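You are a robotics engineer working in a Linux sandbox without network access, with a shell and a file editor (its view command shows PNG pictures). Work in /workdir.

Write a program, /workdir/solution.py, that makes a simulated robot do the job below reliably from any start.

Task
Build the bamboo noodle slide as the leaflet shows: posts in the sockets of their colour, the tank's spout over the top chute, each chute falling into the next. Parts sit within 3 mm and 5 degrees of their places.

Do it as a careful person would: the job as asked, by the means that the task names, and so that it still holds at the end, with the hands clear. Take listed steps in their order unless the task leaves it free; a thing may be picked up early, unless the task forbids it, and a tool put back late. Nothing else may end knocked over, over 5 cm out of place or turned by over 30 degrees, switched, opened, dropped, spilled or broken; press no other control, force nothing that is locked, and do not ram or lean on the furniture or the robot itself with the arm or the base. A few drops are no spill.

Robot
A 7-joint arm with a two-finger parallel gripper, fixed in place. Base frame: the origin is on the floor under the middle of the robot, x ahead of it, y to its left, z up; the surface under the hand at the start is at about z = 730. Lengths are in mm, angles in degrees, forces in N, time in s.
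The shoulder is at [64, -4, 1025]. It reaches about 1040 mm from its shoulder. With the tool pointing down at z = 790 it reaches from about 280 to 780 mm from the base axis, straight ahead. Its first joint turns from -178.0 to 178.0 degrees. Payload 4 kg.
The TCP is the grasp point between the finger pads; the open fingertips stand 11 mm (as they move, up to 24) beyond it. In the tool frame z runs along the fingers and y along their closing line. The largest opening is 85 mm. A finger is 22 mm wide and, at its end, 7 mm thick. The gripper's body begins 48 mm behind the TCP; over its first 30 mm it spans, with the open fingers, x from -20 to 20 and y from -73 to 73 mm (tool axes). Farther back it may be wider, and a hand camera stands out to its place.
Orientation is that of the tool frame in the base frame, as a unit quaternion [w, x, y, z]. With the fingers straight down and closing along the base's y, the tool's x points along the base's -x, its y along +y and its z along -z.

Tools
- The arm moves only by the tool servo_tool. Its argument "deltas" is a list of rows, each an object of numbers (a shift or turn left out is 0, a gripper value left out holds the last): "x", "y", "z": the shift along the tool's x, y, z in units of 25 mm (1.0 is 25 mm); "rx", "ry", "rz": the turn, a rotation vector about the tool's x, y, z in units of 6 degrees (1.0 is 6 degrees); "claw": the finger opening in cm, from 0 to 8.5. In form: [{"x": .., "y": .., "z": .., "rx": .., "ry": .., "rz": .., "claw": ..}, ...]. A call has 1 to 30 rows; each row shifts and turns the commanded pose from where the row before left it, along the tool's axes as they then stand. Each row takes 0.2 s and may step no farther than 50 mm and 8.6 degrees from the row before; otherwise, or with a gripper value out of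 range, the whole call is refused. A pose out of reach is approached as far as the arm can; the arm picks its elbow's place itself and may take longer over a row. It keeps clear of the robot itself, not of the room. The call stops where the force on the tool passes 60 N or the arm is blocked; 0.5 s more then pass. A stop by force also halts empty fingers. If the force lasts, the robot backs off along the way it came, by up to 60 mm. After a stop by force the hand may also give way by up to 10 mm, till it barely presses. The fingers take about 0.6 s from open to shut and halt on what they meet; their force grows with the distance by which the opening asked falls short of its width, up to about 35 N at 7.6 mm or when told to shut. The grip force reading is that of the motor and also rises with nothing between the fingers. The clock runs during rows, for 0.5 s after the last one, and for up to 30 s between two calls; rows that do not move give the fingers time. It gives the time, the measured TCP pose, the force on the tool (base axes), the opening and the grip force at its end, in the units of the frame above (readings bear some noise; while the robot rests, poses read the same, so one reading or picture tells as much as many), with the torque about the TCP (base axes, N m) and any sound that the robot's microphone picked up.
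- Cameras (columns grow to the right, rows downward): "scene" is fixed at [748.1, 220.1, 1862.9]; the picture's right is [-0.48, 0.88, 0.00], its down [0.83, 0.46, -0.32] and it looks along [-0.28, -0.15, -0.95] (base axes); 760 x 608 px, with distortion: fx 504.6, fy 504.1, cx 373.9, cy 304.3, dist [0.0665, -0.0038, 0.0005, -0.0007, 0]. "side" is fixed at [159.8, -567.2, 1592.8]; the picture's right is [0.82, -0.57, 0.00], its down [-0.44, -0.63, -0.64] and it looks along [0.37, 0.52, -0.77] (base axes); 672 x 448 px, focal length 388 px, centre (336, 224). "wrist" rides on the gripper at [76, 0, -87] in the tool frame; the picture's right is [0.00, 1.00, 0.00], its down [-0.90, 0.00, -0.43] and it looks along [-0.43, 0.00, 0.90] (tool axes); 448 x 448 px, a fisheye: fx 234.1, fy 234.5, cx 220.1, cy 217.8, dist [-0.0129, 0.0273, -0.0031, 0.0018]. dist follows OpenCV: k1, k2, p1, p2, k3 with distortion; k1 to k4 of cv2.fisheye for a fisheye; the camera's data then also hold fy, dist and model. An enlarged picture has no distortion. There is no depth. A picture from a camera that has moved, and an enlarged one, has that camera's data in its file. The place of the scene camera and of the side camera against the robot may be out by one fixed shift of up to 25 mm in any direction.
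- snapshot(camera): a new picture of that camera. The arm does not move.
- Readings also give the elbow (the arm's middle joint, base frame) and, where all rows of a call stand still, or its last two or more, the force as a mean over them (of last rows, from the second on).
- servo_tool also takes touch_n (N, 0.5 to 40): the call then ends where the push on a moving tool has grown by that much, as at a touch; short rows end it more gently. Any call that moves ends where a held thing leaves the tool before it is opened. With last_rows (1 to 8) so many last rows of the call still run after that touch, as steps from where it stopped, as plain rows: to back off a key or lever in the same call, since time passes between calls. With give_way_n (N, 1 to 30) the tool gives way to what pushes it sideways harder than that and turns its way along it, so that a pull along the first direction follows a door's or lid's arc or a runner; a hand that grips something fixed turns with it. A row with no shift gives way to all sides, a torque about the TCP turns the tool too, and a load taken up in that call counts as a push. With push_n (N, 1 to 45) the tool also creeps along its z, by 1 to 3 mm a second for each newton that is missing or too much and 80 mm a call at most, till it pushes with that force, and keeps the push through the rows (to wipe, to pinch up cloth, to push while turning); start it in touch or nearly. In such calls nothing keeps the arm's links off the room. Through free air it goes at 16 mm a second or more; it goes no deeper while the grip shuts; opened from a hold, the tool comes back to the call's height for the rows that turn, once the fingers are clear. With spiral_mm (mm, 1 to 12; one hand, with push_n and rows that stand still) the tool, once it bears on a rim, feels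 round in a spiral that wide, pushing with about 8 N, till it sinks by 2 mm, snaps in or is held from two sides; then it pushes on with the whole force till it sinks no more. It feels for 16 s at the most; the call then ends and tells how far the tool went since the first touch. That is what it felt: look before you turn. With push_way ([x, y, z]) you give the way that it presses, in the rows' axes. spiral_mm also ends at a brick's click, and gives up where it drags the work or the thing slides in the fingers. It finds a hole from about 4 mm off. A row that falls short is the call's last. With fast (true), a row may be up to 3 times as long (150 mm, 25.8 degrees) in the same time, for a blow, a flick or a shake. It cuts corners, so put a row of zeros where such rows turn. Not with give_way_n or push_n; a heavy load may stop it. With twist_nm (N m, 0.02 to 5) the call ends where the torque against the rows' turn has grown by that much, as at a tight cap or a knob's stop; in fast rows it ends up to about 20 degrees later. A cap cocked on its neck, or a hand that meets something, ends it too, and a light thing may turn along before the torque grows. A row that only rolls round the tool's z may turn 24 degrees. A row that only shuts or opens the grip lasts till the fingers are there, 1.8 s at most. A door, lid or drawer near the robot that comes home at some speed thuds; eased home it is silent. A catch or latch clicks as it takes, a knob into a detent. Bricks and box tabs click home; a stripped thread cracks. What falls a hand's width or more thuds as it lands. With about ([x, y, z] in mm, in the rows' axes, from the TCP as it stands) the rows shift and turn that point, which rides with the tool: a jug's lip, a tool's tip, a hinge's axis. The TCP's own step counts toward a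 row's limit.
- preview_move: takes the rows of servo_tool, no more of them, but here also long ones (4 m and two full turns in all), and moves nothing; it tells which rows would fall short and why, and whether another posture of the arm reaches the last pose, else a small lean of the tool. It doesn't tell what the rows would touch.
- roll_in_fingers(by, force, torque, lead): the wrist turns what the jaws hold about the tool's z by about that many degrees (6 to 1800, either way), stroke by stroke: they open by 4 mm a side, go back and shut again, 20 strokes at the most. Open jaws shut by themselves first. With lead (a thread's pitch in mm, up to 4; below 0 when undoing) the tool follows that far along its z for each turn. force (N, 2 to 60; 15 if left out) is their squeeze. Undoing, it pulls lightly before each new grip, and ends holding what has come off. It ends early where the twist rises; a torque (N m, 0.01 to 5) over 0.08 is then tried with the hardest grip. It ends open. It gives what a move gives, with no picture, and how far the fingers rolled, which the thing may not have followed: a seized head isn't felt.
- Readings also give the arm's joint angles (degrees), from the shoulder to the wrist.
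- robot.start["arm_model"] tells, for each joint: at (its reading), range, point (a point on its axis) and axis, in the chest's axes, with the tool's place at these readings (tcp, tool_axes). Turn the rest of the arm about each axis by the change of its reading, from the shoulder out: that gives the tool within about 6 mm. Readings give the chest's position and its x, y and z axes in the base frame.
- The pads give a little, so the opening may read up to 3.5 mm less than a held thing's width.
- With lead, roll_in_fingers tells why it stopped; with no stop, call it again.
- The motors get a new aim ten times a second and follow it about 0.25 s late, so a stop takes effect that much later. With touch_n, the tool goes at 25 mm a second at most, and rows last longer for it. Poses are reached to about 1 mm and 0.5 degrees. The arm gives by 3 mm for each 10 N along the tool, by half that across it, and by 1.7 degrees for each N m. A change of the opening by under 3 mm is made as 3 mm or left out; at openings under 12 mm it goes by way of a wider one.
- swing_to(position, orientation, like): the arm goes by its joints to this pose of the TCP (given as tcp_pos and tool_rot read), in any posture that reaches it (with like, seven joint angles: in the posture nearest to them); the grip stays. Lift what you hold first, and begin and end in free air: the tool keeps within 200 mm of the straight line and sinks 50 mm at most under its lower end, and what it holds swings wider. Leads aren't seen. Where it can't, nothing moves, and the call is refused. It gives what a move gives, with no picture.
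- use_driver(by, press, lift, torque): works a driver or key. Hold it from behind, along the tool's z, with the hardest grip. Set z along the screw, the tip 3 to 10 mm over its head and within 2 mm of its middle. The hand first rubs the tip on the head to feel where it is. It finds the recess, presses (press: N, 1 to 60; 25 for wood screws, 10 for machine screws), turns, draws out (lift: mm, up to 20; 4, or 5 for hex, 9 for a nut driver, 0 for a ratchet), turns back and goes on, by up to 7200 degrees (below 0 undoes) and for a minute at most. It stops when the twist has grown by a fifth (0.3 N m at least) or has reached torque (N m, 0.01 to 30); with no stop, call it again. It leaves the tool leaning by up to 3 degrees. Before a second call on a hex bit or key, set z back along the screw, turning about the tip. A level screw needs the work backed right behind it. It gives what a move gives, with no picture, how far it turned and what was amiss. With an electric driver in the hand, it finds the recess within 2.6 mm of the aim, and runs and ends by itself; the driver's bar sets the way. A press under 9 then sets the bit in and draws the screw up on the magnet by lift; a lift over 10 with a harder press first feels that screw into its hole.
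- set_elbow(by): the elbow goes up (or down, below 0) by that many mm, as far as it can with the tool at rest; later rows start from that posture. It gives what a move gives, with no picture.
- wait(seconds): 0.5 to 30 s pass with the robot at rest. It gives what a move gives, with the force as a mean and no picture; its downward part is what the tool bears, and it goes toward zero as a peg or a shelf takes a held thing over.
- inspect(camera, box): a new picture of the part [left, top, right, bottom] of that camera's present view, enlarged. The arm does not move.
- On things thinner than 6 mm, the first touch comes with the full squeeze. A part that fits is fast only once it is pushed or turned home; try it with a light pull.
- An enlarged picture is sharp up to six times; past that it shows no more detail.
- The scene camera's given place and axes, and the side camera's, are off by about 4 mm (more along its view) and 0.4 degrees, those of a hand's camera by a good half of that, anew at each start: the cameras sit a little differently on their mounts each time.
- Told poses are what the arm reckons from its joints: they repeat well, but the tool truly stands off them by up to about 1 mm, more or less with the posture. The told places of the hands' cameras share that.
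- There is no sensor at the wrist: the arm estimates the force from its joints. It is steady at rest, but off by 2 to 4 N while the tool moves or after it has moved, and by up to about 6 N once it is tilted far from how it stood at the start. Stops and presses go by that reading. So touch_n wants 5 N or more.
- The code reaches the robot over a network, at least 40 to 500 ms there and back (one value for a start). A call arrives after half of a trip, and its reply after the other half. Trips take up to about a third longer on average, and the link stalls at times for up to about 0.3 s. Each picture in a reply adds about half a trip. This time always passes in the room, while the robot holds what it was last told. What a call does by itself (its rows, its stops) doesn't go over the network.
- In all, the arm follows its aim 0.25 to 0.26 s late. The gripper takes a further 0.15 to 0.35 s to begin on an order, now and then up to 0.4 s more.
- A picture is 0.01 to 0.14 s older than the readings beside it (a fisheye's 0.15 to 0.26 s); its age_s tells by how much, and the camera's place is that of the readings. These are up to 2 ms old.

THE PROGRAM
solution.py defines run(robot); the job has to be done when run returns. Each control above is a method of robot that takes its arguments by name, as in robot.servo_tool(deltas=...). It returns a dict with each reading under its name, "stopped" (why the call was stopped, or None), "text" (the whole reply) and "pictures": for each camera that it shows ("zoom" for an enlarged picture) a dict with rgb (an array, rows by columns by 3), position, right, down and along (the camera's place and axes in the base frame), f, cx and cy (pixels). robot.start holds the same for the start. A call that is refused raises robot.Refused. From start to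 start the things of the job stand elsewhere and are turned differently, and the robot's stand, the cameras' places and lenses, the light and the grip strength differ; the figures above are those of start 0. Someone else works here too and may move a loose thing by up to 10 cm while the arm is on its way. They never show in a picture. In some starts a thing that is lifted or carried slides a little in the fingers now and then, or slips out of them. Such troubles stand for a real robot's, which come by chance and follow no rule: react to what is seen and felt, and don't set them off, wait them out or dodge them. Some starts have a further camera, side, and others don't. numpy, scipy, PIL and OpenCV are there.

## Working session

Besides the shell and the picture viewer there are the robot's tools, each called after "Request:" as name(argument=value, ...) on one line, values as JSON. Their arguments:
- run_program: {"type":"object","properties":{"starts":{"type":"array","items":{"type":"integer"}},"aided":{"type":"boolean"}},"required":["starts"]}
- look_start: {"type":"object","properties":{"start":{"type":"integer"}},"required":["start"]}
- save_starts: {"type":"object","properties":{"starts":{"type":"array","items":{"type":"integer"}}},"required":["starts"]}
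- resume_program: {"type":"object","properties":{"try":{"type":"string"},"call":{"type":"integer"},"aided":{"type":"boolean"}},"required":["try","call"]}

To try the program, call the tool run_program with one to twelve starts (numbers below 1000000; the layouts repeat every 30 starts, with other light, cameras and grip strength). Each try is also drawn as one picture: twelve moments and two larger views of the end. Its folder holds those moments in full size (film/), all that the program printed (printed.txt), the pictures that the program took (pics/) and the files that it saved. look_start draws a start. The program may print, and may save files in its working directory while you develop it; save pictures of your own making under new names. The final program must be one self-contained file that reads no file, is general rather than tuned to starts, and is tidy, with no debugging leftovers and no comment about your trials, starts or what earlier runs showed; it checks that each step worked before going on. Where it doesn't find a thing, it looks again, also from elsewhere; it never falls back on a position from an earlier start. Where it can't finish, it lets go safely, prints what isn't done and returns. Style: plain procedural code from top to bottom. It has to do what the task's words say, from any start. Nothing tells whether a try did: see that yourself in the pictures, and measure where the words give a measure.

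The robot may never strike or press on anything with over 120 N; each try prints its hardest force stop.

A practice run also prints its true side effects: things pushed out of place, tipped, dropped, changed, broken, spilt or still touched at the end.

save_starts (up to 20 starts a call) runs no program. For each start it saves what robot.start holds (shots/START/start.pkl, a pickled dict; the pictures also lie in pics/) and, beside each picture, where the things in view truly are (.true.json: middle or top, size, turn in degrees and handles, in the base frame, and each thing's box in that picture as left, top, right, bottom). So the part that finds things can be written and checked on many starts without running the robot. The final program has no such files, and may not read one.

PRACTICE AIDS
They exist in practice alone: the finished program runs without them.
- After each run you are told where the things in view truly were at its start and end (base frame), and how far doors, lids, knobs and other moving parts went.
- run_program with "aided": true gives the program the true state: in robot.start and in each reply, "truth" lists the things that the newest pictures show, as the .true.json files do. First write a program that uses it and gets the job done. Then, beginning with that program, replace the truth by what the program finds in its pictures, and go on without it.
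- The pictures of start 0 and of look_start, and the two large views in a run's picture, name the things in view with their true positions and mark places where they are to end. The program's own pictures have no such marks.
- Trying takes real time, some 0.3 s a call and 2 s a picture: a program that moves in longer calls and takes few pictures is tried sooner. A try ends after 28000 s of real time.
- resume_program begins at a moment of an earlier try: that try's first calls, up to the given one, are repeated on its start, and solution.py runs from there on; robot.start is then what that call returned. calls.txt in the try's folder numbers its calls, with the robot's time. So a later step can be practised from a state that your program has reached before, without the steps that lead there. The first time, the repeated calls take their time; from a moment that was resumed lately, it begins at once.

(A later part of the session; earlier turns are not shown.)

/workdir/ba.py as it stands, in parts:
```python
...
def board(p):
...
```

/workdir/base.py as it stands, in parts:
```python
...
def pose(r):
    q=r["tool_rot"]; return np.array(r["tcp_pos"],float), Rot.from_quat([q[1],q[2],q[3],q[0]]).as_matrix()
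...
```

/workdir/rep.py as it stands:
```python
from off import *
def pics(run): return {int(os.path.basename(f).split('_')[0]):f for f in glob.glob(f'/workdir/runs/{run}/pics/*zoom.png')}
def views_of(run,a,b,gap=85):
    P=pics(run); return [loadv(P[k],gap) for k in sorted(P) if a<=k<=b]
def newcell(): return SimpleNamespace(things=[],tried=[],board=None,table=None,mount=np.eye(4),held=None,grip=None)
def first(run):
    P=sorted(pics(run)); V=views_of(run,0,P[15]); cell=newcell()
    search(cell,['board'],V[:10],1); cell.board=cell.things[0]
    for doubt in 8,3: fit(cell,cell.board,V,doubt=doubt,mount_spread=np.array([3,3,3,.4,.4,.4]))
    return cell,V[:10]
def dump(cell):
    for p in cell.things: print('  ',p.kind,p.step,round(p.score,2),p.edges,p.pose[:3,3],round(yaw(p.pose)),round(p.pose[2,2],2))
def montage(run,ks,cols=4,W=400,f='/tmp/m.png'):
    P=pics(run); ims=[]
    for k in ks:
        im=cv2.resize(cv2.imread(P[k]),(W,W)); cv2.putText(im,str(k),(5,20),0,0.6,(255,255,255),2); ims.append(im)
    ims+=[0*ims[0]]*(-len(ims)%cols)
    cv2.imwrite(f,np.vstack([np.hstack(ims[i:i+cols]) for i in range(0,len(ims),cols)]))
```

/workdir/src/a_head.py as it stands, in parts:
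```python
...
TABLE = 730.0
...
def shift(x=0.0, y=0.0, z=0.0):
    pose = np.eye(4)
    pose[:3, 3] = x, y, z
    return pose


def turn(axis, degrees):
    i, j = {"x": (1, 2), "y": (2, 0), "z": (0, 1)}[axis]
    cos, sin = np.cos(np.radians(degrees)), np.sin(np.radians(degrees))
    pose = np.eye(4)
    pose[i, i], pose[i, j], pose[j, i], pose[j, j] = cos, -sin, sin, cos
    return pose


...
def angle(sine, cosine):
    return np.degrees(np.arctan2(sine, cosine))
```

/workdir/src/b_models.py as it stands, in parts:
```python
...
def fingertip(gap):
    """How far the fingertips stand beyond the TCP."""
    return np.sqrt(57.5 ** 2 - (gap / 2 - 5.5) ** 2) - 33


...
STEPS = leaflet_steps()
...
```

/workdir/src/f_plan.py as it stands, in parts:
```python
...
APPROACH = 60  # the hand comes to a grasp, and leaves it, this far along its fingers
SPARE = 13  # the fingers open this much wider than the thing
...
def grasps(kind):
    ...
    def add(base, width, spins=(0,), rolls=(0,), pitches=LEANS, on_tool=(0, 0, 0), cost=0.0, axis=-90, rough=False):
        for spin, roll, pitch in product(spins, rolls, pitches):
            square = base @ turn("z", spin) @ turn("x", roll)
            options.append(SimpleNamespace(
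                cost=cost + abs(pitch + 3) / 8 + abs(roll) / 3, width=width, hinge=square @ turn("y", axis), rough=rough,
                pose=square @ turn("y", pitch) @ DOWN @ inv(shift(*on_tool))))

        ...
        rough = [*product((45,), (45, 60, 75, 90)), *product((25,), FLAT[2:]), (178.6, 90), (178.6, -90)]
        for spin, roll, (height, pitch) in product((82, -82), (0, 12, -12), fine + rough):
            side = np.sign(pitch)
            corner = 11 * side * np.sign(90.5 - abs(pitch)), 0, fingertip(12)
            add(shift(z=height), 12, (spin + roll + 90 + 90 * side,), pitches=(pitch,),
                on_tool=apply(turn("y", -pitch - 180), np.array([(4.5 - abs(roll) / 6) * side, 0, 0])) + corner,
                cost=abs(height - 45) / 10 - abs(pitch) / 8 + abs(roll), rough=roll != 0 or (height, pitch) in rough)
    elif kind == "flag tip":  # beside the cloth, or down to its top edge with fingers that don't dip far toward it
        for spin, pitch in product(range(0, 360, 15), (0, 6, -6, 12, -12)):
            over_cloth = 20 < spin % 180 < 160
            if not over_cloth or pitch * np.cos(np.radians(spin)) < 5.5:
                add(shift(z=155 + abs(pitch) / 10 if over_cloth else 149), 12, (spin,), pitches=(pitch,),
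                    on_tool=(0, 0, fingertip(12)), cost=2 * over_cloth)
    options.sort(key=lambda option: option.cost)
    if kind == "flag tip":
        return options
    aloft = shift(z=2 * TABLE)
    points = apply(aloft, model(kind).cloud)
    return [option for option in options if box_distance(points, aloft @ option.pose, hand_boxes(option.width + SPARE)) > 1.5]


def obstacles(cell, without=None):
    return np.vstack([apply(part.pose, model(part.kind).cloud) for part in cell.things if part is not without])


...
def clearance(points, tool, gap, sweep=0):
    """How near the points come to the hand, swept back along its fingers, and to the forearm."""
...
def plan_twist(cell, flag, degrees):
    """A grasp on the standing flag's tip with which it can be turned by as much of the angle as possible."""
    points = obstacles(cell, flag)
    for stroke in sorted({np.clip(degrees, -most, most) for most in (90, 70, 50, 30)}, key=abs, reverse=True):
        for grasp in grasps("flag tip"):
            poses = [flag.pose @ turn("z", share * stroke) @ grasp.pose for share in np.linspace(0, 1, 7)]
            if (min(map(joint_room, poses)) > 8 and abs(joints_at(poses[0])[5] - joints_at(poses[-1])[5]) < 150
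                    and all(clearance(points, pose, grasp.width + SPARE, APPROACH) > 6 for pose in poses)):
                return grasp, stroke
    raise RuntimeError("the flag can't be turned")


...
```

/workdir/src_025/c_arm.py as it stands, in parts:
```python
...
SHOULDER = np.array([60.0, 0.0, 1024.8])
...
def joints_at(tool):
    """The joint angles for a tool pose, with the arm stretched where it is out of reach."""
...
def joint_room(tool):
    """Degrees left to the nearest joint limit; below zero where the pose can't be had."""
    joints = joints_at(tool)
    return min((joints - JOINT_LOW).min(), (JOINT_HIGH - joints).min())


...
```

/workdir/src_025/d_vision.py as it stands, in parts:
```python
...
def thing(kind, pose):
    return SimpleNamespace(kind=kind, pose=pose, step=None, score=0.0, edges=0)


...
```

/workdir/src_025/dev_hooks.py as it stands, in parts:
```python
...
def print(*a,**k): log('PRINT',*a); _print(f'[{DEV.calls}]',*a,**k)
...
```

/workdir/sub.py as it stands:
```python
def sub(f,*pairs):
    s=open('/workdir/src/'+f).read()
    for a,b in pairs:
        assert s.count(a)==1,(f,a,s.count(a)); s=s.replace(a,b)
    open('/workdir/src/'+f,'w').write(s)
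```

```bash
cd /workdir; python - <<'P'
from sub import sub
sub('f_plan.py',('''            if (min(map(joint_room, poses)) > 8 and abs(joints_at(poses[0])[5] - joints_at(poses[-1])[5]) < 150
                    and all(clearance(points, pose, grasp.width + SPARE, APPROACH) > 6 for pose in poses)):
''','''            if (all(joint_room(pose) > 8 and joint_room(pose @ shift(z=-APPROACH)) > 0 for pose in poses)
                    and abs(joints_at(poses[0])[5] - joints_at(poses[-1])[5]) < 150
                    and all(clearance(points, pose, grasp.width + SPARE, APPROACH) > 6 for pose in poses)):
'''))
P
cat > /tmp/t6.py <<'P'
import sys; sys.path.insert(0,'/workdir')
from rep import *
for bx,by,yw in [(x,y,w) for x in (430,530,600,630) for y,w in ((-40,176),(100,180),(30,88),(150,-90),(-50,0))]:
    cell=newcell(); cell.board=thing('board',shift(bx,by,TABLE)@turn('z',yw)); cell.things=[cell.board,thing('leaflet',shift(bx+230,by-290,TABLE))]+[thing(s.kind,cell.board.pose@s.pose) for s in STEPS]
    flag=cell.things[-1]; goal=flag.pose; row=[]
    for y0 in (-150,-75,0,75):
        flag.pose=goal@turn('z',y0); out=[]
        for _ in range(9):
            o=inv(flag.pose)@goal; d=angle(o[1,0],o[0,0])
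            try: g,s=plan_twist(cell,flag,d)
            except RuntimeError: out.append(f'FAIL{d:.0f}'); break
            out.append(f'{s:.0f}'); flag.pose=goal@turn('z',s-d)
            if abs(s)<1: break
        row.append(' '.join(out))
    print(bx,by,yw,'r',round(norm(goal[:2,3]-SHOULDER[:2])),' | '.join(row),flush=True)
P
python /tmp/t6.py; tail -n +34 /tmp/sweep1.txt
```

```text
430 -40 176 r 503 90 60 0 | 75 0 | 0 | -75 0
430 100 180 r 507 90 60 0 | 75 0 | 0 | -75 0
430 30 88 r 364 90 60 -0 | 75 -0 | -0 | -75 -0
430 150 -90 r 476 70 80 0 | 75 0 | 0 | -75 0
430 -50 0 r 243 70 80 0 | 75 0 | 0 | -75 0
530 -40 176 r 602 90 60 0 | 75 0 | 0 | -75 0
530 100 180 r 606 90 60 0 | 75 0 | 0 | -75 0
530 30 88 r 461 90 60 -0 | 75 -0 | -0 | -75 -0
530 150 -90 r 560 70 80 0 | 75 0 | 0 | -50 -25 0
530 -50 0 r 342 90 60 0 | 75 0 | 0 | -75 0
600 -40 176 r 672 50 50 50 0 | 50 25 0 | 0 | -50 -25 0
600 100 180 r 675 30 30 30 30 30 0 | 30 30 15 0 | 0 | -50 -25 0
600 30 88 r 530 90 60 -0 | 75 -0 | -0 | -75 -0
600 150 -90 r 622 70 70 10 0 | 70 5 0 | 0 | -50 -25 0
600 -50 0 r 411 90 60 0 | 75 0 | 0 | -75 0
630 -40 176 r 702 30 30 30 30 FAIL30 | 30 30 FAIL15 | 0 | -30 -30 FAIL-15
630 100 180 r 705 30 30 30 30 FAIL30 | 30 30 FAIL15 | FAIL0 | -30 -30 FAIL-15
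630 30 88 r 559 90 60 -0 | 75 -0 | -0 | -75 -0
630 150 -90 r 649 70 70 10 0 | 70 5 0 | 0 | -50 -25 0
630 -50 0 r 441 90 60 0 | 75 0 | 0 | -75 0
```

```bash
cd /workdir; python - <<'P'
from sub import sub
sub('f_plan.py',('product(range(0, 360, 15), (0, 6, -6, 12, -12))','product(range(0, 360, 15), (0, 6, -6, 12, -12, 20, -20))'),
('''                add(shift(z=155 + abs(pitch) / 10 if over_cloth else 149), 12, (spin,), pitches=(pitch,),
                    on_tool=(0, 0, fingertip(12)), cost=2 * over_cloth)
''','''                add(shift(z=155.3 if over_cloth else 149), 12, (spin,), pitches=(pitch,), on_tool=(0, 0, fingertip(12)),
                    cost=2 * over_cloth)
'''))
P
python /tmp/t6.py; tail -n +34 /tmp/sweep1.txt
```

```text
430 -40 176 r 503 90 60 0 | 75 0 | 0 | -75 0
430 100 180 r 507 90 60 0 | 75 0 | 0 | -75 0
430 30 88 r 364 90 60 -0 | 75 -0 | -0 | -75 -0
430 150 -90 r 476 90 60 0 | 75 0 | 0 | -75 0
430 -50 0 r 243 70 80 0 | 75 0 | 0 | -75 0
530 -40 176 r 602 90 60 0 | 75 0 | 0 | -75 0
530 100 180 r 606 90 60 0 | 75 0 | 0 | -75 0
530 30 88 r 461 90 60 -0 | 75 -0 | -0 | -75 -0
530 150 -90 r 560 90 60 0 | 75 0 | 0 | -75 0
530 -50 0 r 342 90 60 0 | 75 0 | 0 | -75 0
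600 -40 176 r 672 70 50 30 0 | 70 5 0 | 0 | -50 -25 0
600 100 180 r 675 50 50 30 20 0 | 50 25 0 | 0 | -50 -25 0
600 30 88 r 530 90 60 -0 | 75 -0 | -0 | -75 -0
600 150 -90 r 622 90 60 0 | 75 0 | 0 | -75 0
600 -50 0 r 411 90 60 0 | 75 0 | 0 | -75 0
630 -40 176 r 702 50 50 30 FAIL20 | 50 FAIL25 | 0 | -30 -45 0
630 100 180 r 705 30 30 30 30 FAIL30 | 30 30 FAIL15 | FAIL0 | -30 -30 FAIL-15
630 30 88 r 559 90 60 -0 | 75 -0 | -0 | -75 -0
630 150 -90 r 649 90 60 0 | 75 0 | 0 | -75 0
630 -50 0 r 441 90 60 0 | 75 0 | 0 | -75 0
33 ['aside chute 14', 'aside blue 9', 'aside white 5', 'hard chute 16'] 117
```

```bash
cd /workdir; python - <<'P'
from sub import sub
sub('f_plan.py',('''    points = obstacles(cell, flag)
    for stroke in sorted({np.clip(degrees, -most, most) for most in (90, 70, 50, 30)}, key=abs, reverse=True):
''','''    points = obstacles(cell, flag)
    strokes = sorted({np.clip(degrees, -most, most) for most in (90, 70, 50, 30)}, key=abs, reverse=True)
    for back, stroke in product((APPROACH, APPROACH / 2, 0), strokes):
'''),('joint_room(pose @ shift(z=-APPROACH)) > 0 for pose in poses','joint_room(pose @ shift(z=-back)) > 0 for pose in poses'))
P
python /tmp/t6.py | grep -E "^6"; tail -n +34 /tmp/sweep1.txt; pgrep -af t_sweep
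```

```text
600 -40 176 r 672 70 50 30 0 | 70 5 0 | 0 | -50 -25 0
600 100 180 r 675 50 50 30 20 0 | 50 25 0 | 0 | -50 -25 0
600 30 88 r 530 90 60 -0 | 75 -0 | -0 | -75 -0
600 150 -90 r 622 90 60 0 | 75 0 | 0 | -75 0
600 -50 0 r 411 90 60 0 | 75 0 | 0 | -75 0
630 -40 176 r 702 50 50 30 20 0 | 50 25 0 | 0 | -30 -45 0
630 100 180 r 705 30 30 30 30 FAIL30 | 30 30 FAIL15 | 0 | -30 -30 FAIL-15
630 30 88 r 559 90 60 -0 | 75 -0 | -0 | -75 -0
630 150 -90 r 649 90 60 0 | 75 0 | 0 | -75 0
630 -50 0 r 441 90 60 0 | 75 0 | 0 | -75 0
33 ['aside chute 14', 'aside blue 9', 'aside white 5', 'hard chute 16'] 117
34 [] 40
```

```bash
cd /workdir; python - <<'P'
from sub import sub
sub('f_plan.py',('for back, stroke in product((APPROACH, APPROACH / 2, 0), strokes):','for margin, stroke in product((1, 0.5, 0), strokes):'),
('joint_room(pose) > 8 and joint_room(pose @ shift(z=-back)) > 0 for pose in poses','joint_room(pose) > 8 * margin and joint_room(pose @ shift(z=-APPROACH * margin)) > 0 for pose in poses'))
P
python /tmp/t6.py | grep -E "^63"; ./mk.sh hooks; cp solution.py /tmp/sol_mock.py; timeout 500 python mock.py 022_start41 2>&1 | tail -5
```

```text
630 -40 176 r 702 50 50 30 20 0 | 50 25 0 | 0 | -30 -45 0
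630 100 180 r 705 30 30 30 30 FAIL30 | 30 30 15 0 | 0 | -30 -30 -15 0
630 30 88 r 559 90 60 -0 | 75 -0 | -0 | -75 -0
630 150 -90 r 649 90 60 0 | 75 0 | 0 | -75 0
630 -50 0 r 441 90 60 0 | 75 0 | 0 | -75 0
[734] The noodle slide is built.
end 735 709 [('cup', 0.0), ('cup', 0.0), ('tub', 0.0), ('sieve', 0.0), ('red', 0.0), ('red', 0.0), ('chute', 0.1), ('yellow', 0.1), ('yellow', 0.1), ('chute', 0.1), ('white', 0.0), ('blue', 0.1), ('blue', 0.0), ('chute', 0.0), ('tank', 0.1), ('lid', 0.1), ('flag', 0.0)]
```

Request:
run_program(starts=[21,27,25,24,50,51,52,53,56,57,58,59], aided=false)

```text
start 21: the program ran to its end; ended at 1255 s after 775 calls; force stops 0; side effects: none; picture: runs/027_start21/film.png
truly, at the start (base frame, mm): noodle slide board middle [433.0, 172.0, 752.0], turned -92.0 degrees; short bamboo post middle [339.0, 493.0, 758.0], turned 136.0 degrees; short bamboo post middle [294.0, 416.0, 758.0], turned -100.0 degrees; medium bamboo post middle [346.0, 398.0, 784.0], turned 72.0 degrees; medium bamboo post middle [439.0, 619.0, 784.0], turned 145.0 degrees; long bamboo post middle [615.0, 452.0, 808.0], turned 66.0 degrees; long bamboo post middle [338.0, 627.0, 808.0], turned -83.0 degrees; tank bamboo post middle [338.0, 572.0, 836.0], turned -143.0 degrees; bamboo chute middle [491.0, 473.0, 758.0], turned -68.0 degrees; bamboo chute middle [719.0, 250.0, 758.0], turned -114.0 degrees; bamboo chute middle [773.0, 501.0, 758.0], turned -43.0 degrees; bamboo water tank middle [496.0, -385.0, 760.0], turned -143.0 degrees; tank lid middle [528.0, -233.0, 744.0], turned 100.0 degrees; catch tub middle [343.0, -109.0, 751.0], turned 32.0 degrees; bamboo sieve middle [498.0, -106.0, 746.0], turned -16.0 degrees; dipping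 cup middle [699.0, -296.0, 754.0], turned 168.0 degrees
truly, at the end (base frame, mm): noodle slide board middle [433.0, 172.0, 752.0], turned -92.0 degrees; short bamboo post middle [353.0, 173.0, 778.0], turned -122.0 degrees; short bamboo post middle [349.0, 74.0, 778.0], turned 137.0 degrees; medium bamboo post middle [503.0, 44.0, 803.0], turned 36.0 degrees; medium bamboo post middle [403.0, 48.0, 803.0], turned -161.0 degrees; long bamboo post middle [529.0, 104.0, 828.0], turned -18.0 degrees; long bamboo post middle [532.0, 203.0, 828.0], turned -116.0 degrees; tank bamboo post middle [536.0, 295.0, 856.0], turned 180.0 degrees; bamboo chute middle [350.0, 122.0, 823.0], turned 88.0 degrees; bamboo chute middle [454.0, 47.0, 873.0], turned 178.0 degrees; bamboo chute middle [531.0, 155.0, 923.0], turned -92.0 degrees; bamboo water tank middle [536.0, 278.0, 980.0], turned -92.0 degrees; tank lid middle [537.0, 295.0, 1017.0], turned 157.0 degrees; catch tub middle [361.0, 255.0, 771.0], turned 87.0 degrees; bamboo sieve middle [362.0, 254.0, 781.0], turned 86.0 degrees; dipping cup middle [442.0, 132.0, 774.0], turned -135.0 degrees
[775] The noodle slide is built.

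start 27: the program ran to its end; ended at 1786 s after 1016 calls; force stops 0; side effects: none; picture: runs/027_start27/film.png
truly, at the start (base frame, mm): noodle slide board middle [611.0, -34.0, 752.0], turned 176.0 degrees; short bamboo post middle [562.0, 148.0, 758.0], turned 27.0 degrees; short bamboo post middle [469.0, 149.0, 758.0], turned 38.0 degrees; medium bamboo post middle [437.0, 361.0, 784.0], turned 110.0 degrees; medium bamboo post middle [408.0, 462.0, 784.0], turned -131.0 degrees; long bamboo post middle [597.0, 456.0, 808.0], turned 81.0 degrees; long bamboo post middle [509.0, 358.0, 808.0], turned -32.0 degrees; tank bamboo post middle [470.0, 296.0, 836.0], turned -125.0 degrees; bamboo chute middle [580.0, 300.0, 758.0], turned -87.0 degrees; bamboo chute middle [700.0, 270.0, 758.0], turned -95.0 degrees; bamboo chute middle [874.0, 197.0, 758.0], turned 119.0 degrees; bamboo water tank middle [472.0, -371.0, 760.0], turned 37.0 degrees; tank lid middle [639.0, -425.0, 744.0], turned 105.0 degrees; catch tub middle [456.0, -252.0, 751.0], turned -89.0 degrees; bamboo sieve middle [621.0, -252.0, 746.0], turned -176.0 degrees; dipping cup middle [431.0, -474.0, 754.0], turned -169.0 degrees
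truly, at the end (base frame, mm): noodle slide board middle [611.0, -34.0, 752.0], turned 176.0 degrees; short bamboo post middle [515.0, 53.0, 778.0], turned -6.0 degrees; short bamboo post middle [615.0, 45.0, 778.0], turned -9.0 degrees; medium bamboo post middle [488.0, -1.0, 803.0], turned -116.0 degrees; medium bamboo post middle [481.0, -101.0, 803.0], turned 152.0 degrees; long bamboo post middle [539.0, -127.0, 828.0], turned -88.0 degrees; long bamboo post middle [638.0, -135.0, 828.0], turned -112.0 degrees; tank bamboo post middle [730.0, -141.0, 856.0], turned 66.0 degrees; bamboo chute middle [564.0, 49.0, 823.0], turned -4.0 degrees; bamboo chute middle [484.0, -52.0, 873.0], turned 86.0 degrees; bamboo chute middle [590.0, -131.0, 923.0], turned 176.0 degrees; bamboo water tank middle [714.0, -140.0, 980.0], turned 176.0 degrees; tank lid middle [730.0, -141.0, 1017.0], turned 115.0 degrees; catch tub middle [695.0, 35.0, 771.0], turned -50.0 degrees; bamboo sieve middle [696.0, 34.0, 781.0], turned -137.0 degrees; dipping cup middle [654.0, -62.0, 774.0], turned -78.0 degrees
[674] Looking again, since the flag has slipped out.
[729] Looking again, since the flag has slipped out.
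[817] Looking again, since the flag has slipped out.
[1016] The noodle slide is built.

start 25: the program ran to its end; ended at 1421 s after 869 calls; force stops 0; side effects: none; picture: runs/027_start25/film.png
truly, at the start (base frame, mm): noodle slide board middle [538.0, 89.0, 752.0], turned -90.0 degrees; short bamboo post middle [361.0, 232.0, 758.0], turned 162.0 degrees; short bamboo post middle [393.0, 582.0, 758.0], turned 15.0 degrees; medium bamboo post middle [454.0, 446.0, 784.0], turned -76.0 degrees; medium bamboo post middle [387.0, 453.0, 784.0], turned -55.0 degrees; long bamboo post middle [638.0, 582.0, 808.0], turned 12.0 degrees; long bamboo post middle [366.0, 178.0, 808.0], turned -104.0 degrees; tank bamboo post middle [450.0, 328.0, 836.0], turned -12.0 degrees; bamboo chute middle [526.0, 408.0, 758.0], turned -93.0 degrees; bamboo chute middle [620.0, 418.0, 758.0], turned -100.0 degrees; bamboo chute middle [815.0, 371.0, 758.0], turned 84.0 degrees; bamboo water tank middle [380.0, -347.0, 760.0], turned -100.0 degrees; tank lid middle [577.0, -434.0, 744.0], turned -68.0 degrees; catch tub middle [426.0, -171.0, 751.0], turned -102.0 degrees; bamboo sieve middle [572.0, -153.0, 746.0], turned -99.0 degrees; dipping cup middle [499.0, -311.0, 754.0], turned -100.0 degrees
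truly, at the end (base frame, mm): noodle slide board middle [538.0, 89.0, 752.0], turned -90.0 degrees; short bamboo post middle [458.0, 87.0, 778.0], turned -73.0 degrees; short bamboo post middle [458.0, -12.0, 778.0], turned -47.0 degrees; medium bamboo post middle [613.0, -37.0, 803.0], turned -105.0 degrees; medium bamboo post middle [513.0, -36.0, 803.0], turned -103.0 degrees; long bamboo post middle [636.0, 23.0, 828.0], turned -108.0 degrees; long bamboo post middle [637.0, 123.0, 828.0], turned -108.0 degrees; tank bamboo post middle [638.0, 215.0, 856.0], turned -39.0 degrees; bamboo chute middle [564.0, -37.0, 873.0], turned 179.0 degrees; bamboo chute middle [458.0, 36.0, 823.0], turned 90.0 degrees; bamboo chute middle [637.0, 74.0, 923.0], turned -91.0 degrees; bamboo water tank middle [638.0, 198.0, 980.0], turned -90.0 degrees; tank lid middle [638.0, 215.0, 1017.0], turned -9.0 degrees; catch tub middle [464.0, 169.0, 771.0], turned -48.0 degrees; bamboo sieve middle [464.0, 169.0, 781.0], turned -58.0 degrees; dipping cup middle [563.0, 133.0, 774.0], turned -55.0 degrees
[614] Looking again, since the tank has slid in the fingers.
[653] Looking again, since the tank isn't where it was.
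[869] The noodle slide is built.

start 24: the program ran to its end; ended at 1194 s after 742 calls; force stops 0; side effects: none; picture: runs/027_start24/film.png
truly, at the start (base frame, mm): noodle slide board middle [558.0, 138.0, 752.0], turned -92.0 degrees; short bamboo post middle [464.0, 575.0, 758.0], turned -162.0 degrees; short bamboo post middle [369.0, 297.0, 758.0], turned -50.0 degrees; medium bamboo post middle [425.0, 360.0, 784.0], turned 161.0 degrees; medium bamboo post middle [365.0, 619.0, 784.0], turned -45.0 degrees; long bamboo post middle [826.0, 206.0, 808.0], turned 15.0 degrees; long bamboo post middle [403.0, 490.0, 808.0], turned -57.0 degrees; tank bamboo post middle [590.0, 645.0, 836.0], turned 91.0 degrees; bamboo chute middle [504.0, 434.0, 758.0], turned -101.0 degrees; bamboo chute middle [616.0, 441.0, 758.0], turned -95.0 degrees; bamboo chute middle [808.0, 361.0, 758.0], turned -116.0 degrees; bamboo water tank middle [415.0, -313.0, 760.0], turned -132.0 degrees; tank lid middle [568.0, -266.0, 744.0], turned -146.0 degrees; catch tub middle [417.0, -130.0, 751.0], turned 14.0 degrees; bamboo sieve middle [549.0, -154.0, 746.0], turned 4.0 degrees; dipping cup middle [562.0, -387.0, 754.0], turned -152.0 degrees
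truly, at the end (base frame, mm): noodle slide board middle [558.0, 138.0, 752.0], turned -92.0 degrees; short bamboo post middle [478.0, 139.0, 778.0], turned 165.0 degrees; short bamboo post middle [474.0, 40.0, 778.0], turned -55.0 degrees; medium bamboo post middle [528.0, 14.0, 803.0], turned 109.0 degrees; medium bamboo post middle [628.0, 10.0, 803.0], turned -111.0 degrees; long bamboo post middle [654.0, 69.0, 828.0], turned -79.0 degrees; long bamboo post middle [658.0, 169.0, 828.0], turned -89.0 degrees; tank bamboo post middle [661.0, 261.0, 856.0], turned 80.0 degrees; bamboo chute middle [476.0, 88.0, 823.0], turned 88.0 degrees; bamboo chute middle [580.0, 11.0, 873.0], turned 178.0 degrees; bamboo chute middle [656.0, 120.0, 923.0], turned -92.0 degrees; bamboo water tank middle [660.0, 244.0, 980.0], turned -92.0 degrees; tank lid middle [660.0, 260.0, 1017.0], turned -88.0 degrees; catch tub middle [486.0, 220.0, 771.0], turned 59.0 degrees; bamboo sieve middle [486.0, 219.0, 781.0], turned 47.0 degrees; dipping cup middle [568.0, 98.0, 774.0], turned -80.0 degrees
[742] The noodle slide is built.

start 50: the program ran to its end; ended at 1316 s after 776 calls; force stops 0; side effects: none; picture: runs/027_start50/film.png
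truly, at the start (base frame, mm): noodle slide board middle [473.0, -16.0, 752.0], turned -89.0 degrees; short bamboo post middle [322.0, 262.0, 758.0], turned 138.0 degrees; short bamboo post middle [402.0, 437.0, 758.0], turned 84.0 degrees; medium bamboo post middle [299.0, 186.0, 784.0], turned -22.0 degrees; medium bamboo post middle [321.0, 359.0, 784.0], turned -55.0 degrees; long bamboo post middle [392.0, 218.0, 808.0], turned -59.0 degrees; long bamboo post middle [487.0, 525.0, 808.0], turned 126.0 degrees; tank bamboo post middle [477.0, 439.0, 836.0], turned 137.0 degrees; bamboo chute middle [456.0, 299.0, 758.0], turned -91.0 degrees; bamboo chute middle [552.0, 329.0, 758.0], turned -98.0 degrees; bamboo chute middle [697.0, 230.0, 758.0], turned 119.0 degrees; bamboo water tank middle [314.0, -487.0, 760.0], turned 16.0 degrees; tank lid middle [577.0, -496.0, 744.0], turned 116.0 degrees; catch tub middle [374.0, -297.0, 751.0], turned -157.0 degrees; bamboo sieve middle [519.0, -276.0, 746.0], turned -84.0 degrees; dipping cup middle [419.0, -522.0, 754.0], turned -66.0 degrees
truly, at the end (base frame, mm): noodle slide board middle [473.0, -16.0, 752.0], turned -89.0 degrees; short bamboo post middle [395.0, -119.0, 778.0], turned 4.0 degrees; short bamboo post middle [394.0, -20.0, 778.0], turned -123.0 degrees; medium bamboo post middle [450.0, -142.0, 803.0], turned -80.0 degrees; medium bamboo post middle [550.0, -140.0, 803.0], turned -119.0 degrees; long bamboo post middle [572.0, -80.0, 828.0], turned 179.0 degrees; long bamboo post middle [571.0, 21.0, 828.0], turned 106.0 degrees; tank bamboo post middle [570.0, 112.0, 856.0], turned 106.0 degrees; bamboo chute middle [501.0, -141.0, 873.0], turned -179.0 degrees; bamboo chute middle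 [394.0, -70.0, 823.0], turned 91.0 degrees; bamboo chute middle [571.0, -28.0, 923.0], turned -89.0 degrees; bamboo water tank middle [570.0, 96.0, 980.0], turned -90.0 degrees; tank lid middle [570.0, 112.0, 1017.0], turned 177.0 degrees; catch tub middle [397.0, 61.0, 771.0], turned -97.0 degrees; bamboo sieve middle [397.0, 61.0, 781.0], turned -52.0 degrees; dipping cup middle [497.0, 29.0, 774.0], turned -9.0 degrees
[776] The noodle slide is built.

start 51: the program ran to its end; ended at 1612 s after 828 calls; force stops 0; side effects: none; picture: runs/027_start51/film.png
truly, at the start (base frame, mm): noodle slide board middle [433.0, 172.0, 752.0], turned -92.0 degrees; short bamboo post middle [339.0, 493.0, 758.0], turned 136.0 degrees; short bamboo post middle [294.0, 416.0, 758.0], turned -100.0 degrees; medium bamboo post middle [346.0, 398.0, 784.0], turned 72.0 degrees; medium bamboo post middle [439.0, 619.0, 784.0], turned 145.0 degrees; long bamboo post middle [615.0, 452.0, 808.0], turned 66.0 degrees; long bamboo post middle [338.0, 627.0, 808.0], turned -83.0 degrees; tank bamboo post middle [338.0, 572.0, 836.0], turned -143.0 degrees; bamboo chute middle [491.0, 473.0, 758.0], turned -68.0 degrees; bamboo chute middle [719.0, 250.0, 758.0], turned -114.0 degrees; bamboo chute middle [773.0, 501.0, 758.0], turned -43.0 degrees; bamboo water tank middle [496.0, -385.0, 760.0], turned -143.0 degrees; tank lid middle [528.0, -233.0, 744.0], turned 100.0 degrees; catch tub middle [343.0, -109.0, 751.0], turned 32.0 degrees; bamboo sieve middle [498.0, -106.0, 746.0], turned -16.0 degrees; dipping cup middle [699.0, -296.0, 754.0], turned 168.0 degrees
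truly, at the end (base frame, mm): noodle slide board middle [433.0, 172.0, 752.0], turned -92.0 degrees; short bamboo post middle [353.0, 173.0, 778.0], turned -123.0 degrees; short bamboo post middle [349.0, 74.0, 778.0], turned 124.0 degrees; medium bamboo post middle [503.0, 44.0, 803.0], turned 36.0 degrees; medium bamboo post middle [403.0, 48.0, 803.0], turned -158.0 degrees; long bamboo post middle [528.0, 103.0, 828.0], turned -144.0 degrees; long bamboo post middle [532.0, 204.0, 828.0], turned -106.0 degrees; tank bamboo post middle [536.0, 296.0, 856.0], turned -180.0 degrees; bamboo chute middle [351.0, 122.0, 823.0], turned 88.0 degrees; bamboo chute middle [454.0, 46.0, 873.0], turned 177.0 degrees; bamboo chute middle [531.0, 155.0, 923.0], turned -92.0 degrees; bamboo water tank middle [535.0, 279.0, 980.0], turned -93.0 degrees; tank lid middle [536.0, 295.0, 1017.0], turned 158.0 degrees; catch tub middle [361.0, 255.0, 771.0], turned 86.0 degrees; bamboo sieve middle [361.0, 254.0, 781.0], turned -73.0 degrees; dipping cup middle [443.0, 132.0, 774.0], turned -134.0 degrees
[180] Looking again, since the sieve has slipped out.
[828] The noodle slide is built.

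start 52: the program ran to its end; ended at 1253 s after 796 calls; force stops 0; side effects: none; picture: runs/027_start52/film.png
truly, at the start (base frame, mm): noodle slide board middle [528.0, -40.0, 752.0], turned 178.0 degrees; short bamboo post middle [353.0, 214.0, 758.0], turned -174.0 degrees; short bamboo post middle [345.0, 406.0, 758.0], turned -4.0 degrees; medium bamboo post middle [372.0, 300.0, 784.0], turned 178.0 degrees; medium bamboo post middle [467.0, 421.0, 784.0], turned 112.0 degrees; long bamboo post middle [305.0, 43.0, 808.0], turned -55.0 degrees; long bamboo post middle [458.0, 354.0, 808.0], turned -154.0 degrees; tank bamboo post middle [331.0, 147.0, 836.0], turned 65.0 degrees; bamboo chute middle [816.0, 115.0, 758.0], turned -114.0 degrees; bamboo chute middle [528.0, 273.0, 758.0], turned -91.0 degrees; bamboo chute middle [646.0, 281.0, 758.0], turned -98.0 degrees; bamboo water tank middle [327.0, -413.0, 760.0], turned 99.0 degrees; tank lid middle [334.0, -528.0, 744.0], turned 5.0 degrees; catch tub middle [348.0, -273.0, 751.0], turned -49.0 degrees; bamboo sieve middle [519.0, -301.0, 746.0], turned -93.0 degrees; dipping cup middle [500.0, -451.0, 754.0], turned 114.0 degrees
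truly, at the end (base frame, mm): noodle slide board middle [528.0, -40.0, 752.0], turned 178.0 degrees; short bamboo post middle [528.0, 40.0, 778.0], turned -177.0 degrees; short bamboo post middle [429.0, 42.0, 778.0], turned -48.0 degrees; medium bamboo post middle [401.0, -111.0, 803.0], turned 101.0 degrees; medium bamboo post middle [404.0, -12.0, 803.0], turned -24.0 degrees; long bamboo post middle [461.0, -136.0, 828.0], turned -90.0 degrees; long bamboo post middle [561.0, -139.0, 828.0], turned 138.0 degrees; tank bamboo post middle [652.0, -142.0, 856.0], turned 14.0 degrees; bamboo chute middle [512.0, -137.0, 923.0], turned 178.0 degrees; bamboo chute middle [477.0, 41.0, 823.0], turned -2.0 degrees; bamboo chute middle [402.0, -63.0, 873.0], turned 89.0 degrees; bamboo water tank middle [636.0, -141.0, 980.0], turned 178.0 degrees; tank lid middle [652.0, -142.0, 1017.0], turned -56.0 degrees; catch tub middle [609.0, 32.0, 771.0], turned -4.0 degrees; bamboo sieve middle [609.0, 33.0, 781.0], turned -34.0 degrees; dipping cup middle [572.0, -66.0, 774.0], turned -173.0 degrees
[96] Looking again, since the cup isn't where it was.
[796] The noodle slide is built.

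start 53: the program ran to its end; ended at 1160 s after 729 calls; force stops 0; side effects: none; picture: runs/027_start53/film.png
truly, at the start (base frame, mm): noodle slide board middle [499.0, -55.0, 752.0], turned -1.0 degrees; short bamboo post middle [335.0, 320.0, 758.0], turned 75.0 degrees; short bamboo post middle [380.0, 444.0, 758.0], turned -53.0 degrees; medium bamboo post middle [380.0, 246.0, 784.0], turned 19.0 degrees; medium bamboo post middle [356.0, 181.0, 784.0], turned -110.0 degrees; long bamboo post middle [521.0, 160.0, 808.0], turned 67.0 degrees; long bamboo post middle [439.0, 501.0, 808.0], turned 37.0 degrees; tank bamboo post middle [329.0, 380.0, 836.0], turned -6.0 degrees; bamboo chute middle [449.0, 269.0, 758.0], turned -95.0 degrees; bamboo chute middle [550.0, 296.0, 758.0], turned -90.0 degrees; bamboo chute middle [744.0, 173.0, 758.0], turned 30.0 degrees; bamboo water tank middle [548.0, -568.0, 760.0], turned -100.0 degrees; tank lid middle [354.0, -473.0, 744.0], turned -31.0 degrees; catch tub middle [375.0, -300.0, 751.0], turned -104.0 degrees; bamboo sieve middle [517.0, -273.0, 746.0], turned -82.0 degrees; dipping cup middle [676.0, -509.0, 754.0], turned -54.0 degrees
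truly, at the end (base frame, mm): noodle slide board middle [499.0, -55.0, 752.0], turned -1.0 degrees; short bamboo post middle [499.0, -135.0, 778.0], turned 135.0 degrees; short bamboo post middle [599.0, -136.0, 778.0], turned -159.0 degrees; medium bamboo post middle [624.0, -82.0, 803.0], turned -114.0 degrees; medium bamboo post middle [625.0, 19.0, 803.0], turned -139.0 degrees; long bamboo post middle [565.0, 43.0, 828.0], turned 42.0 degrees; long bamboo post middle [465.0, 44.0, 828.0], turned -10.0 degrees; tank bamboo post middle [373.0, 45.0, 856.0], turned -47.0 degrees; bamboo chute middle [625.0, -30.0, 873.0], turned -91.0 degrees; bamboo chute middle [551.0, -136.0, 823.0], turned 179.0 degrees; bamboo chute middle [514.0, 43.0, 923.0], turned -1.0 degrees; bamboo water tank middle [391.0, 45.0, 980.0], turned -1.0 degrees; tank lid middle [374.0, 46.0, 1017.0], turned 28.0 degrees; catch tub middle [418.0, -129.0, 771.0], turned -91.0 degrees; bamboo sieve middle [419.0, -130.0, 781.0], turned -33.0 degrees; dipping cup middle [539.0, -44.0, 774.0], turned -163.0 degrees
[729] The noodle slide is built.

start 56: the program ran to its end; ended at 1262 s after 800 calls; force stops 0; side effects: none; picture: runs/027_start56/film.png
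truly, at the start (base frame, mm): noodle slide board middle [568.0, 30.0, 752.0], turned -90.0 degrees; short bamboo post middle [519.0, 493.0, 758.0], turned 145.0 degrees; short bamboo post middle [395.0, 258.0, 758.0], turned 93.0 degrees; medium bamboo post middle [403.0, 359.0, 784.0], turned -117.0 degrees; medium bamboo post middle [471.0, 242.0, 784.0], turned 166.0 degrees; long bamboo post middle [459.0, 394.0, 808.0], turned -95.0 degrees; long bamboo post middle [790.0, 180.0, 808.0], turned 10.0 degrees; tank bamboo post middle [511.0, 344.0, 836.0], turned -61.0 degrees; bamboo chute middle [573.0, 346.0, 758.0], turned -90.0 degrees; bamboo chute middle [652.0, 362.0, 758.0], turned -95.0 degrees; bamboo chute middle [910.0, 317.0, 758.0], turned -29.0 degrees; bamboo water tank middle [454.0, -396.0, 760.0], turned 74.0 degrees; tank lid middle [547.0, -356.0, 744.0], turned -103.0 degrees; catch tub middle [457.0, -235.0, 751.0], turned -77.0 degrees; bamboo sieve middle [624.0, -214.0, 746.0], turned -84.0 degrees; dipping cup middle [546.0, -486.0, 754.0], turned -157.0 degrees
truly, at the end (base frame, mm): noodle slide board middle [568.0, 30.0, 752.0], turned -90.0 degrees; short bamboo post middle [488.0, 28.0, 778.0], turned 110.0 degrees; short bamboo post middle [488.0, -72.0, 778.0], turned 46.0 degrees; medium bamboo post middle [543.0, -95.0, 803.0], turned 173.0 degrees; medium bamboo post middle [643.0, -95.0, 803.0], turned 132.0 degrees; long bamboo post middle [666.0, 64.0, 828.0], turned -117.0 degrees; long bamboo post middle [666.0, -36.0, 828.0], turned -94.0 degrees; tank bamboo post middle [666.0, 157.0, 856.0], turned -81.0 degrees; bamboo chute middle [594.0, -95.0, 873.0], turned 180.0 degrees; bamboo chute middle [488.0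, -23.0, 823.0], turned 90.0 degrees; bamboo chute middle [666.0, 16.0, 923.0], turned -90.0 degrees; bamboo water tank middle [666.0, 140.0, 980.0], turned -90.0 degrees; tank lid middle [666.0, 156.0, 1017.0], turned 62.0 degrees; catch tub middle [493.0, 109.0, 771.0], turned -34.0 degrees; bamboo sieve middle [494.0, 111.0, 781.0], turned -38.0 degrees; dipping cup middle [579.0, -10.0, 774.0], turned -79.0 degrees
[800] The noodle slide is built.

start 57: the program ran to its end; ended at 1344 s after 817 calls; force stops 0; side effects: none; picture: runs/027_start57/film.png
truly, at the start (base frame, mm): noodle slide board middle [611.0, -34.0, 752.0], turned 176.0 degrees; short bamboo post middle [562.0, 148.0, 758.0], turned 27.0 degrees; short bamboo post middle [469.0, 149.0, 758.0], turned 38.0 degrees; medium bamboo post middle [437.0, 361.0, 784.0], turned 110.0 degrees; medium bamboo post middle [408.0, 462.0, 784.0], turned -131.0 degrees; long bamboo post middle [597.0, 456.0, 808.0], turned 81.0 degrees; long bamboo post middle [509.0, 358.0, 808.0], turned -32.0 degrees; tank bamboo post middle [470.0, 296.0, 836.0], turned -125.0 degrees; bamboo chute middle [580.0, 300.0, 758.0], turned -87.0 degrees; bamboo chute middle [700.0, 270.0, 758.0], turned -95.0 degrees; bamboo chute middle [874.0, 197.0, 758.0], turned 119.0 degrees; bamboo water tank middle [472.0, -371.0, 760.0], turned 37.0 degrees; tank lid middle [639.0, -425.0, 744.0], turned 105.0 degrees; catch tub middle [456.0, -252.0, 751.0], turned -89.0 degrees; bamboo sieve middle [621.0, -252.0, 746.0], turned -176.0 degrees; dipping cup middle [431.0, -474.0, 754.0], turned -169.0 degrees
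truly, at the end (base frame, mm): noodle slide board middle [611.0, -34.0, 752.0], turned 176.0 degrees; short bamboo post middle [514.0, 52.0, 778.0], turned -6.0 degrees; short bamboo post middle [614.0, 45.0, 778.0], turned -10.0 degrees; medium bamboo post middle [488.0, -1.0, 803.0], turned -127.0 degrees; medium bamboo post middle [481.0, -100.0, 803.0], turned 165.0 degrees; long bamboo post middle [539.0, -128.0, 828.0], turned -86.0 degrees; long bamboo post middle [639.0, -135.0, 828.0], turned -108.0 degrees; tank bamboo post middle [731.0, -141.0, 856.0], turned 77.0 degrees; bamboo chute middle [563.0, 49.0, 823.0], turned -4.0 degrees; bamboo chute middle [484.0, -51.0, 873.0], turned 86.0 degrees; bamboo chute middle [590.0, -132.0, 923.0], turned 176.0 degrees; bamboo water tank middle [713.0, -140.0, 980.0], turned 176.0 degrees; tank lid middle [730.0, -141.0, 1017.0], turned 116.0 degrees; catch tub middle [695.0, 35.0, 771.0], turned -50.0 degrees; bamboo sieve middle [696.0, 34.0, 781.0], turned -150.0 degrees; dipping cup middle [653.0, -63.0, 774.0], turned -80.0 degrees
[817] The noodle slide is built.

start 58: the program ran to its end; ended at 1436 s after 742 calls; force stops 0; side effects: none; picture: runs/027_start58/film.png
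truly, at the start (base frame, mm): noodle slide board middle [518.0, 30.0, 752.0], turned -90.0 degrees; short bamboo post middle [491.0, 455.0, 758.0], turned -116.0 degrees; short bamboo post middle [341.0, 180.0, 758.0], turned 106.0 degrees; medium bamboo post middle [702.0, 398.0, 784.0], turned 16.0 degrees; medium bamboo post middle [626.0, 267.0, 784.0], turned 167.0 degrees; long bamboo post middle [374.0, 278.0, 808.0], turned 103.0 degrees; long bamboo post middle [683.0, 328.0, 808.0], turned -90.0 degrees; tank bamboo post middle [370.0, 433.0, 836.0], turned 128.0 degrees; bamboo chute middle [506.0, 315.0, 758.0], turned -93.0 degrees; bamboo chute middle [589.0, 492.0, 758.0], turned 83.0 degrees; bamboo chute middle [774.0, 232.0, 758.0], turned -175.0 degrees; bamboo water tank middle [395.0, -462.0, 760.0], turned -105.0 degrees; tank lid middle [583.0, -485.0, 744.0], turned 119.0 degrees; catch tub middle [407.0, -286.0, 751.0], turned 32.0 degrees; bamboo sieve middle [565.0, -244.0, 746.0], turned 17.0 degrees; dipping cup middle [614.0, -392.0, 754.0], turned -99.0 degrees
truly, at the end (base frame, mm): noodle slide board middle [518.0, 30.0, 752.0], turned -90.0 degrees; short bamboo post middle [438.0, -72.0, 778.0], turned 138.0 degrees; short bamboo post middle [438.0, 28.0, 778.0], turned 137.0 degrees; medium bamboo post middle [493.0, -95.0, 803.0], turned 165.0 degrees; medium bamboo post middle [593.0, -95.0, 803.0], turned 140.0 degrees; long bamboo post middle [616.0, 65.0, 828.0], turned 86.0 degrees; long bamboo post middle [616.0, -35.0, 828.0], turned 66.0 degrees; tank bamboo post middle [616.0, 157.0, 856.0], turned 92.0 degrees; bamboo chute middle [437.0, -24.0, 823.0], turned 90.0 degrees; bamboo chute middle [545.0, -95.0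, 873.0], turned 180.0 degrees; bamboo chute middle [616.0, 16.0, 923.0], turned -90.0 degrees; bamboo water tank middle [616.0, 140.0, 980.0], turned -90.0 degrees; tank lid middle [617.0, 156.0, 1017.0], turned 178.0 degrees; catch tub middle [443.0, 109.0, 771.0], turned 81.0 degrees; bamboo sieve middle [443.0, 108.0, 781.0], turned 45.0 degrees; dipping cup middle [542.0, 75.0, 774.0], turned -53.0 degrees
[742] The noodle slide is built.

start 59: the program ran to its end; ended at 1396 s after 793 calls; force stops 0; side effects: none; picture: runs/027_start59/film.png
truly, at the start (base frame, mm): noodle slide board middle [465.0, 92.0, 752.0], turned -88.0 degrees; short bamboo post middle [315.0, 525.0, 758.0], turned 134.0 degrees; short bamboo post middle [393.0, 574.0, 758.0], turned 147.0 degrees; medium bamboo post middle [377.0, 301.0, 784.0], turned -129.0 degrees; medium bamboo post middle [335.0, 359.0, 784.0], turned 100.0 degrees; long bamboo post middle [287.0, 159.0, 808.0], turned -104.0 degrees; long bamboo post middle [750.0, 310.0, 808.0], turned 153.0 degrees; tank bamboo post middle [377.0, 449.0, 836.0], turned 170.0 degrees; bamboo chute middle [474.0, 389.0, 758.0], turned -82.0 degrees; bamboo chute middle [553.0, 382.0, 758.0], turned -89.0 degrees; bamboo chute middle [654.0, 395.0, 758.0], turned -79.0 degrees; bamboo water tank middle [347.0, -352.0, 760.0], turned 180.0 degrees; tank lid middle [530.0, -291.0, 744.0], turned 5.0 degrees; catch tub middle [342.0, -171.0, 751.0], turned -57.0 degrees; bamboo sieve middle [512.0, -163.0, 746.0], turned -79.0 degrees; dipping cup middle [674.0, 48.0, 754.0], turned -97.0 degrees
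truly, at the end (base frame, mm): noodle slide board middle [465.0, 92.0, 752.0], turned -88.0 degrees; short bamboo post middle [386.0, 88.0, 778.0], turned 111.0 degrees; short bamboo post middle [388.0, -12.0, 778.0], turned 87.0 degrees; medium bamboo post middle [544.0, -31.0, 803.0], turned 147.0 degrees; medium bamboo post middle [443.0, -34.0, 803.0], turned 85.0 degrees; long bamboo post middle [562.0, 130.0, 828.0], turned -166.0 degrees; long bamboo post middle [565.0, 30.0, 828.0], turned 58.0 degrees; tank bamboo post middle [560.0, 222.0, 856.0], turned 124.0 degrees; bamboo chute middle [564.0, 80.0, 923.0], turned -88.0 degrees; bamboo chute middle [495.0, -33.0, 873.0], turned -178.0 degrees; bamboo chute middle [387.0, 37.0, 823.0], turned 91.0 degrees; bamboo water tank middle [561.0, 205.0, 980.0], turned -88.0 degrees; tank lid middle [560.0, 222.0, 1017.0], turned 51.0 degrees; catch tub middle [389.0, 169.0, 771.0], turned 65.0 degrees; bamboo sieve middle [389.0, 169.0, 781.0], turned -17.0 degrees; dipping cup middle [489.0, 137.0, 774.0], turned -86.0 degrees
[250] Looking again, since the red has slipped out.
[252] Looking again, since the hand met something.
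[793] The noodle slide is built.
```

```bash
cd /workdir; ls; ls runs | tail -30; grep -E "STUCK|NOROUTE|LOOP|NOTWIST" /tmp/sweep1.txt; wc -l /tmp/sweep1.txt; pgrep -fa t_sweep
```

```text
ba.py
ba2.py
base.py
e1.py
layouts.pkl
lg.py
m2.py
m3.py
m4.py
m5.py
m6.py
m7.py
meas.py
mk.sh
mkflag.py
mock.py
mont.py
off.py
pics
rep.py
runs
shots
solution.py
solution_025.py
src
src_014
src_017
src_018
src_020
src_021b
src_024
src_025
start0
sub.py
t_cal.py
t_carry.py
t_close.py
t_crop.py
t_f2.py
t_fallen.py
t_far.py
t_fit.py
t_flag.py
t_held.py
t_kin.py
t_leaf.py
t_leaf2.py
t_mask.py
t_mis.py
t_mos.py
t_n.py
t_plan.py
t_prof.py
t_rec.py
t_route.py
t_scores.py
t_search.py
t_seat.py
t_sup.py
t_sv.py
t_sweep.py
t_twist.py
t_w.py
022_start42
022_start63
022_start67
022_start7
022_start74
023_start41
024_start40
025_start20
025_start21
025_start22
025_start23
025_start24
025_start25
025_start26
025_start27
025_start28
025_start29
026_start27
027_start21
027_start24
027_start25
027_start27
027_start50
027_start51
027_start52
027_start53
027_start56
027_start57
027_start58
027_start59
90 /tmp/sweep1.txt
```

```bash
cd /workdir; cat mk.sh; wc -l src/*; cat runs/027_start27/printed.txt | head -50
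```

```text
#!/bin/bash
cd /workdir
python - "$@" <<'P'
import glob,sys
s=''.join(open(f).read() for f in sorted(glob.glob('src/[a-z]_*.py')))
s=s.rstrip('\n')+'\n'
for f in sys.argv[1:]: s+=open(f'src/dev_{f}.py').read()
open('solution.py','w').write(s)
compile(s,'solution.py','exec')
P
   65 src/a_head.py
  215 src/b_models.py
  106 src/c_arm.py
  164 src/d_vision.py
   30 src/dev_exp.py
   17 src/dev_flag.py
   84 src/dev_hooks.py
   14 src/dev_nudge.py
   33 src/dev_sieve.py
   21 src/dev_survey.py
  123 src/e_search.py
  351 src/f_plan.py
  282 src/g_look.py
  241 src/h_task.py
 1746 total
[674] Looking again, since the flag has slipped out.
[729] Looking again, since the flag has slipped out.
[817] Looking again, since the flag has slipped out.
[1016] The noodle slide is built.
```

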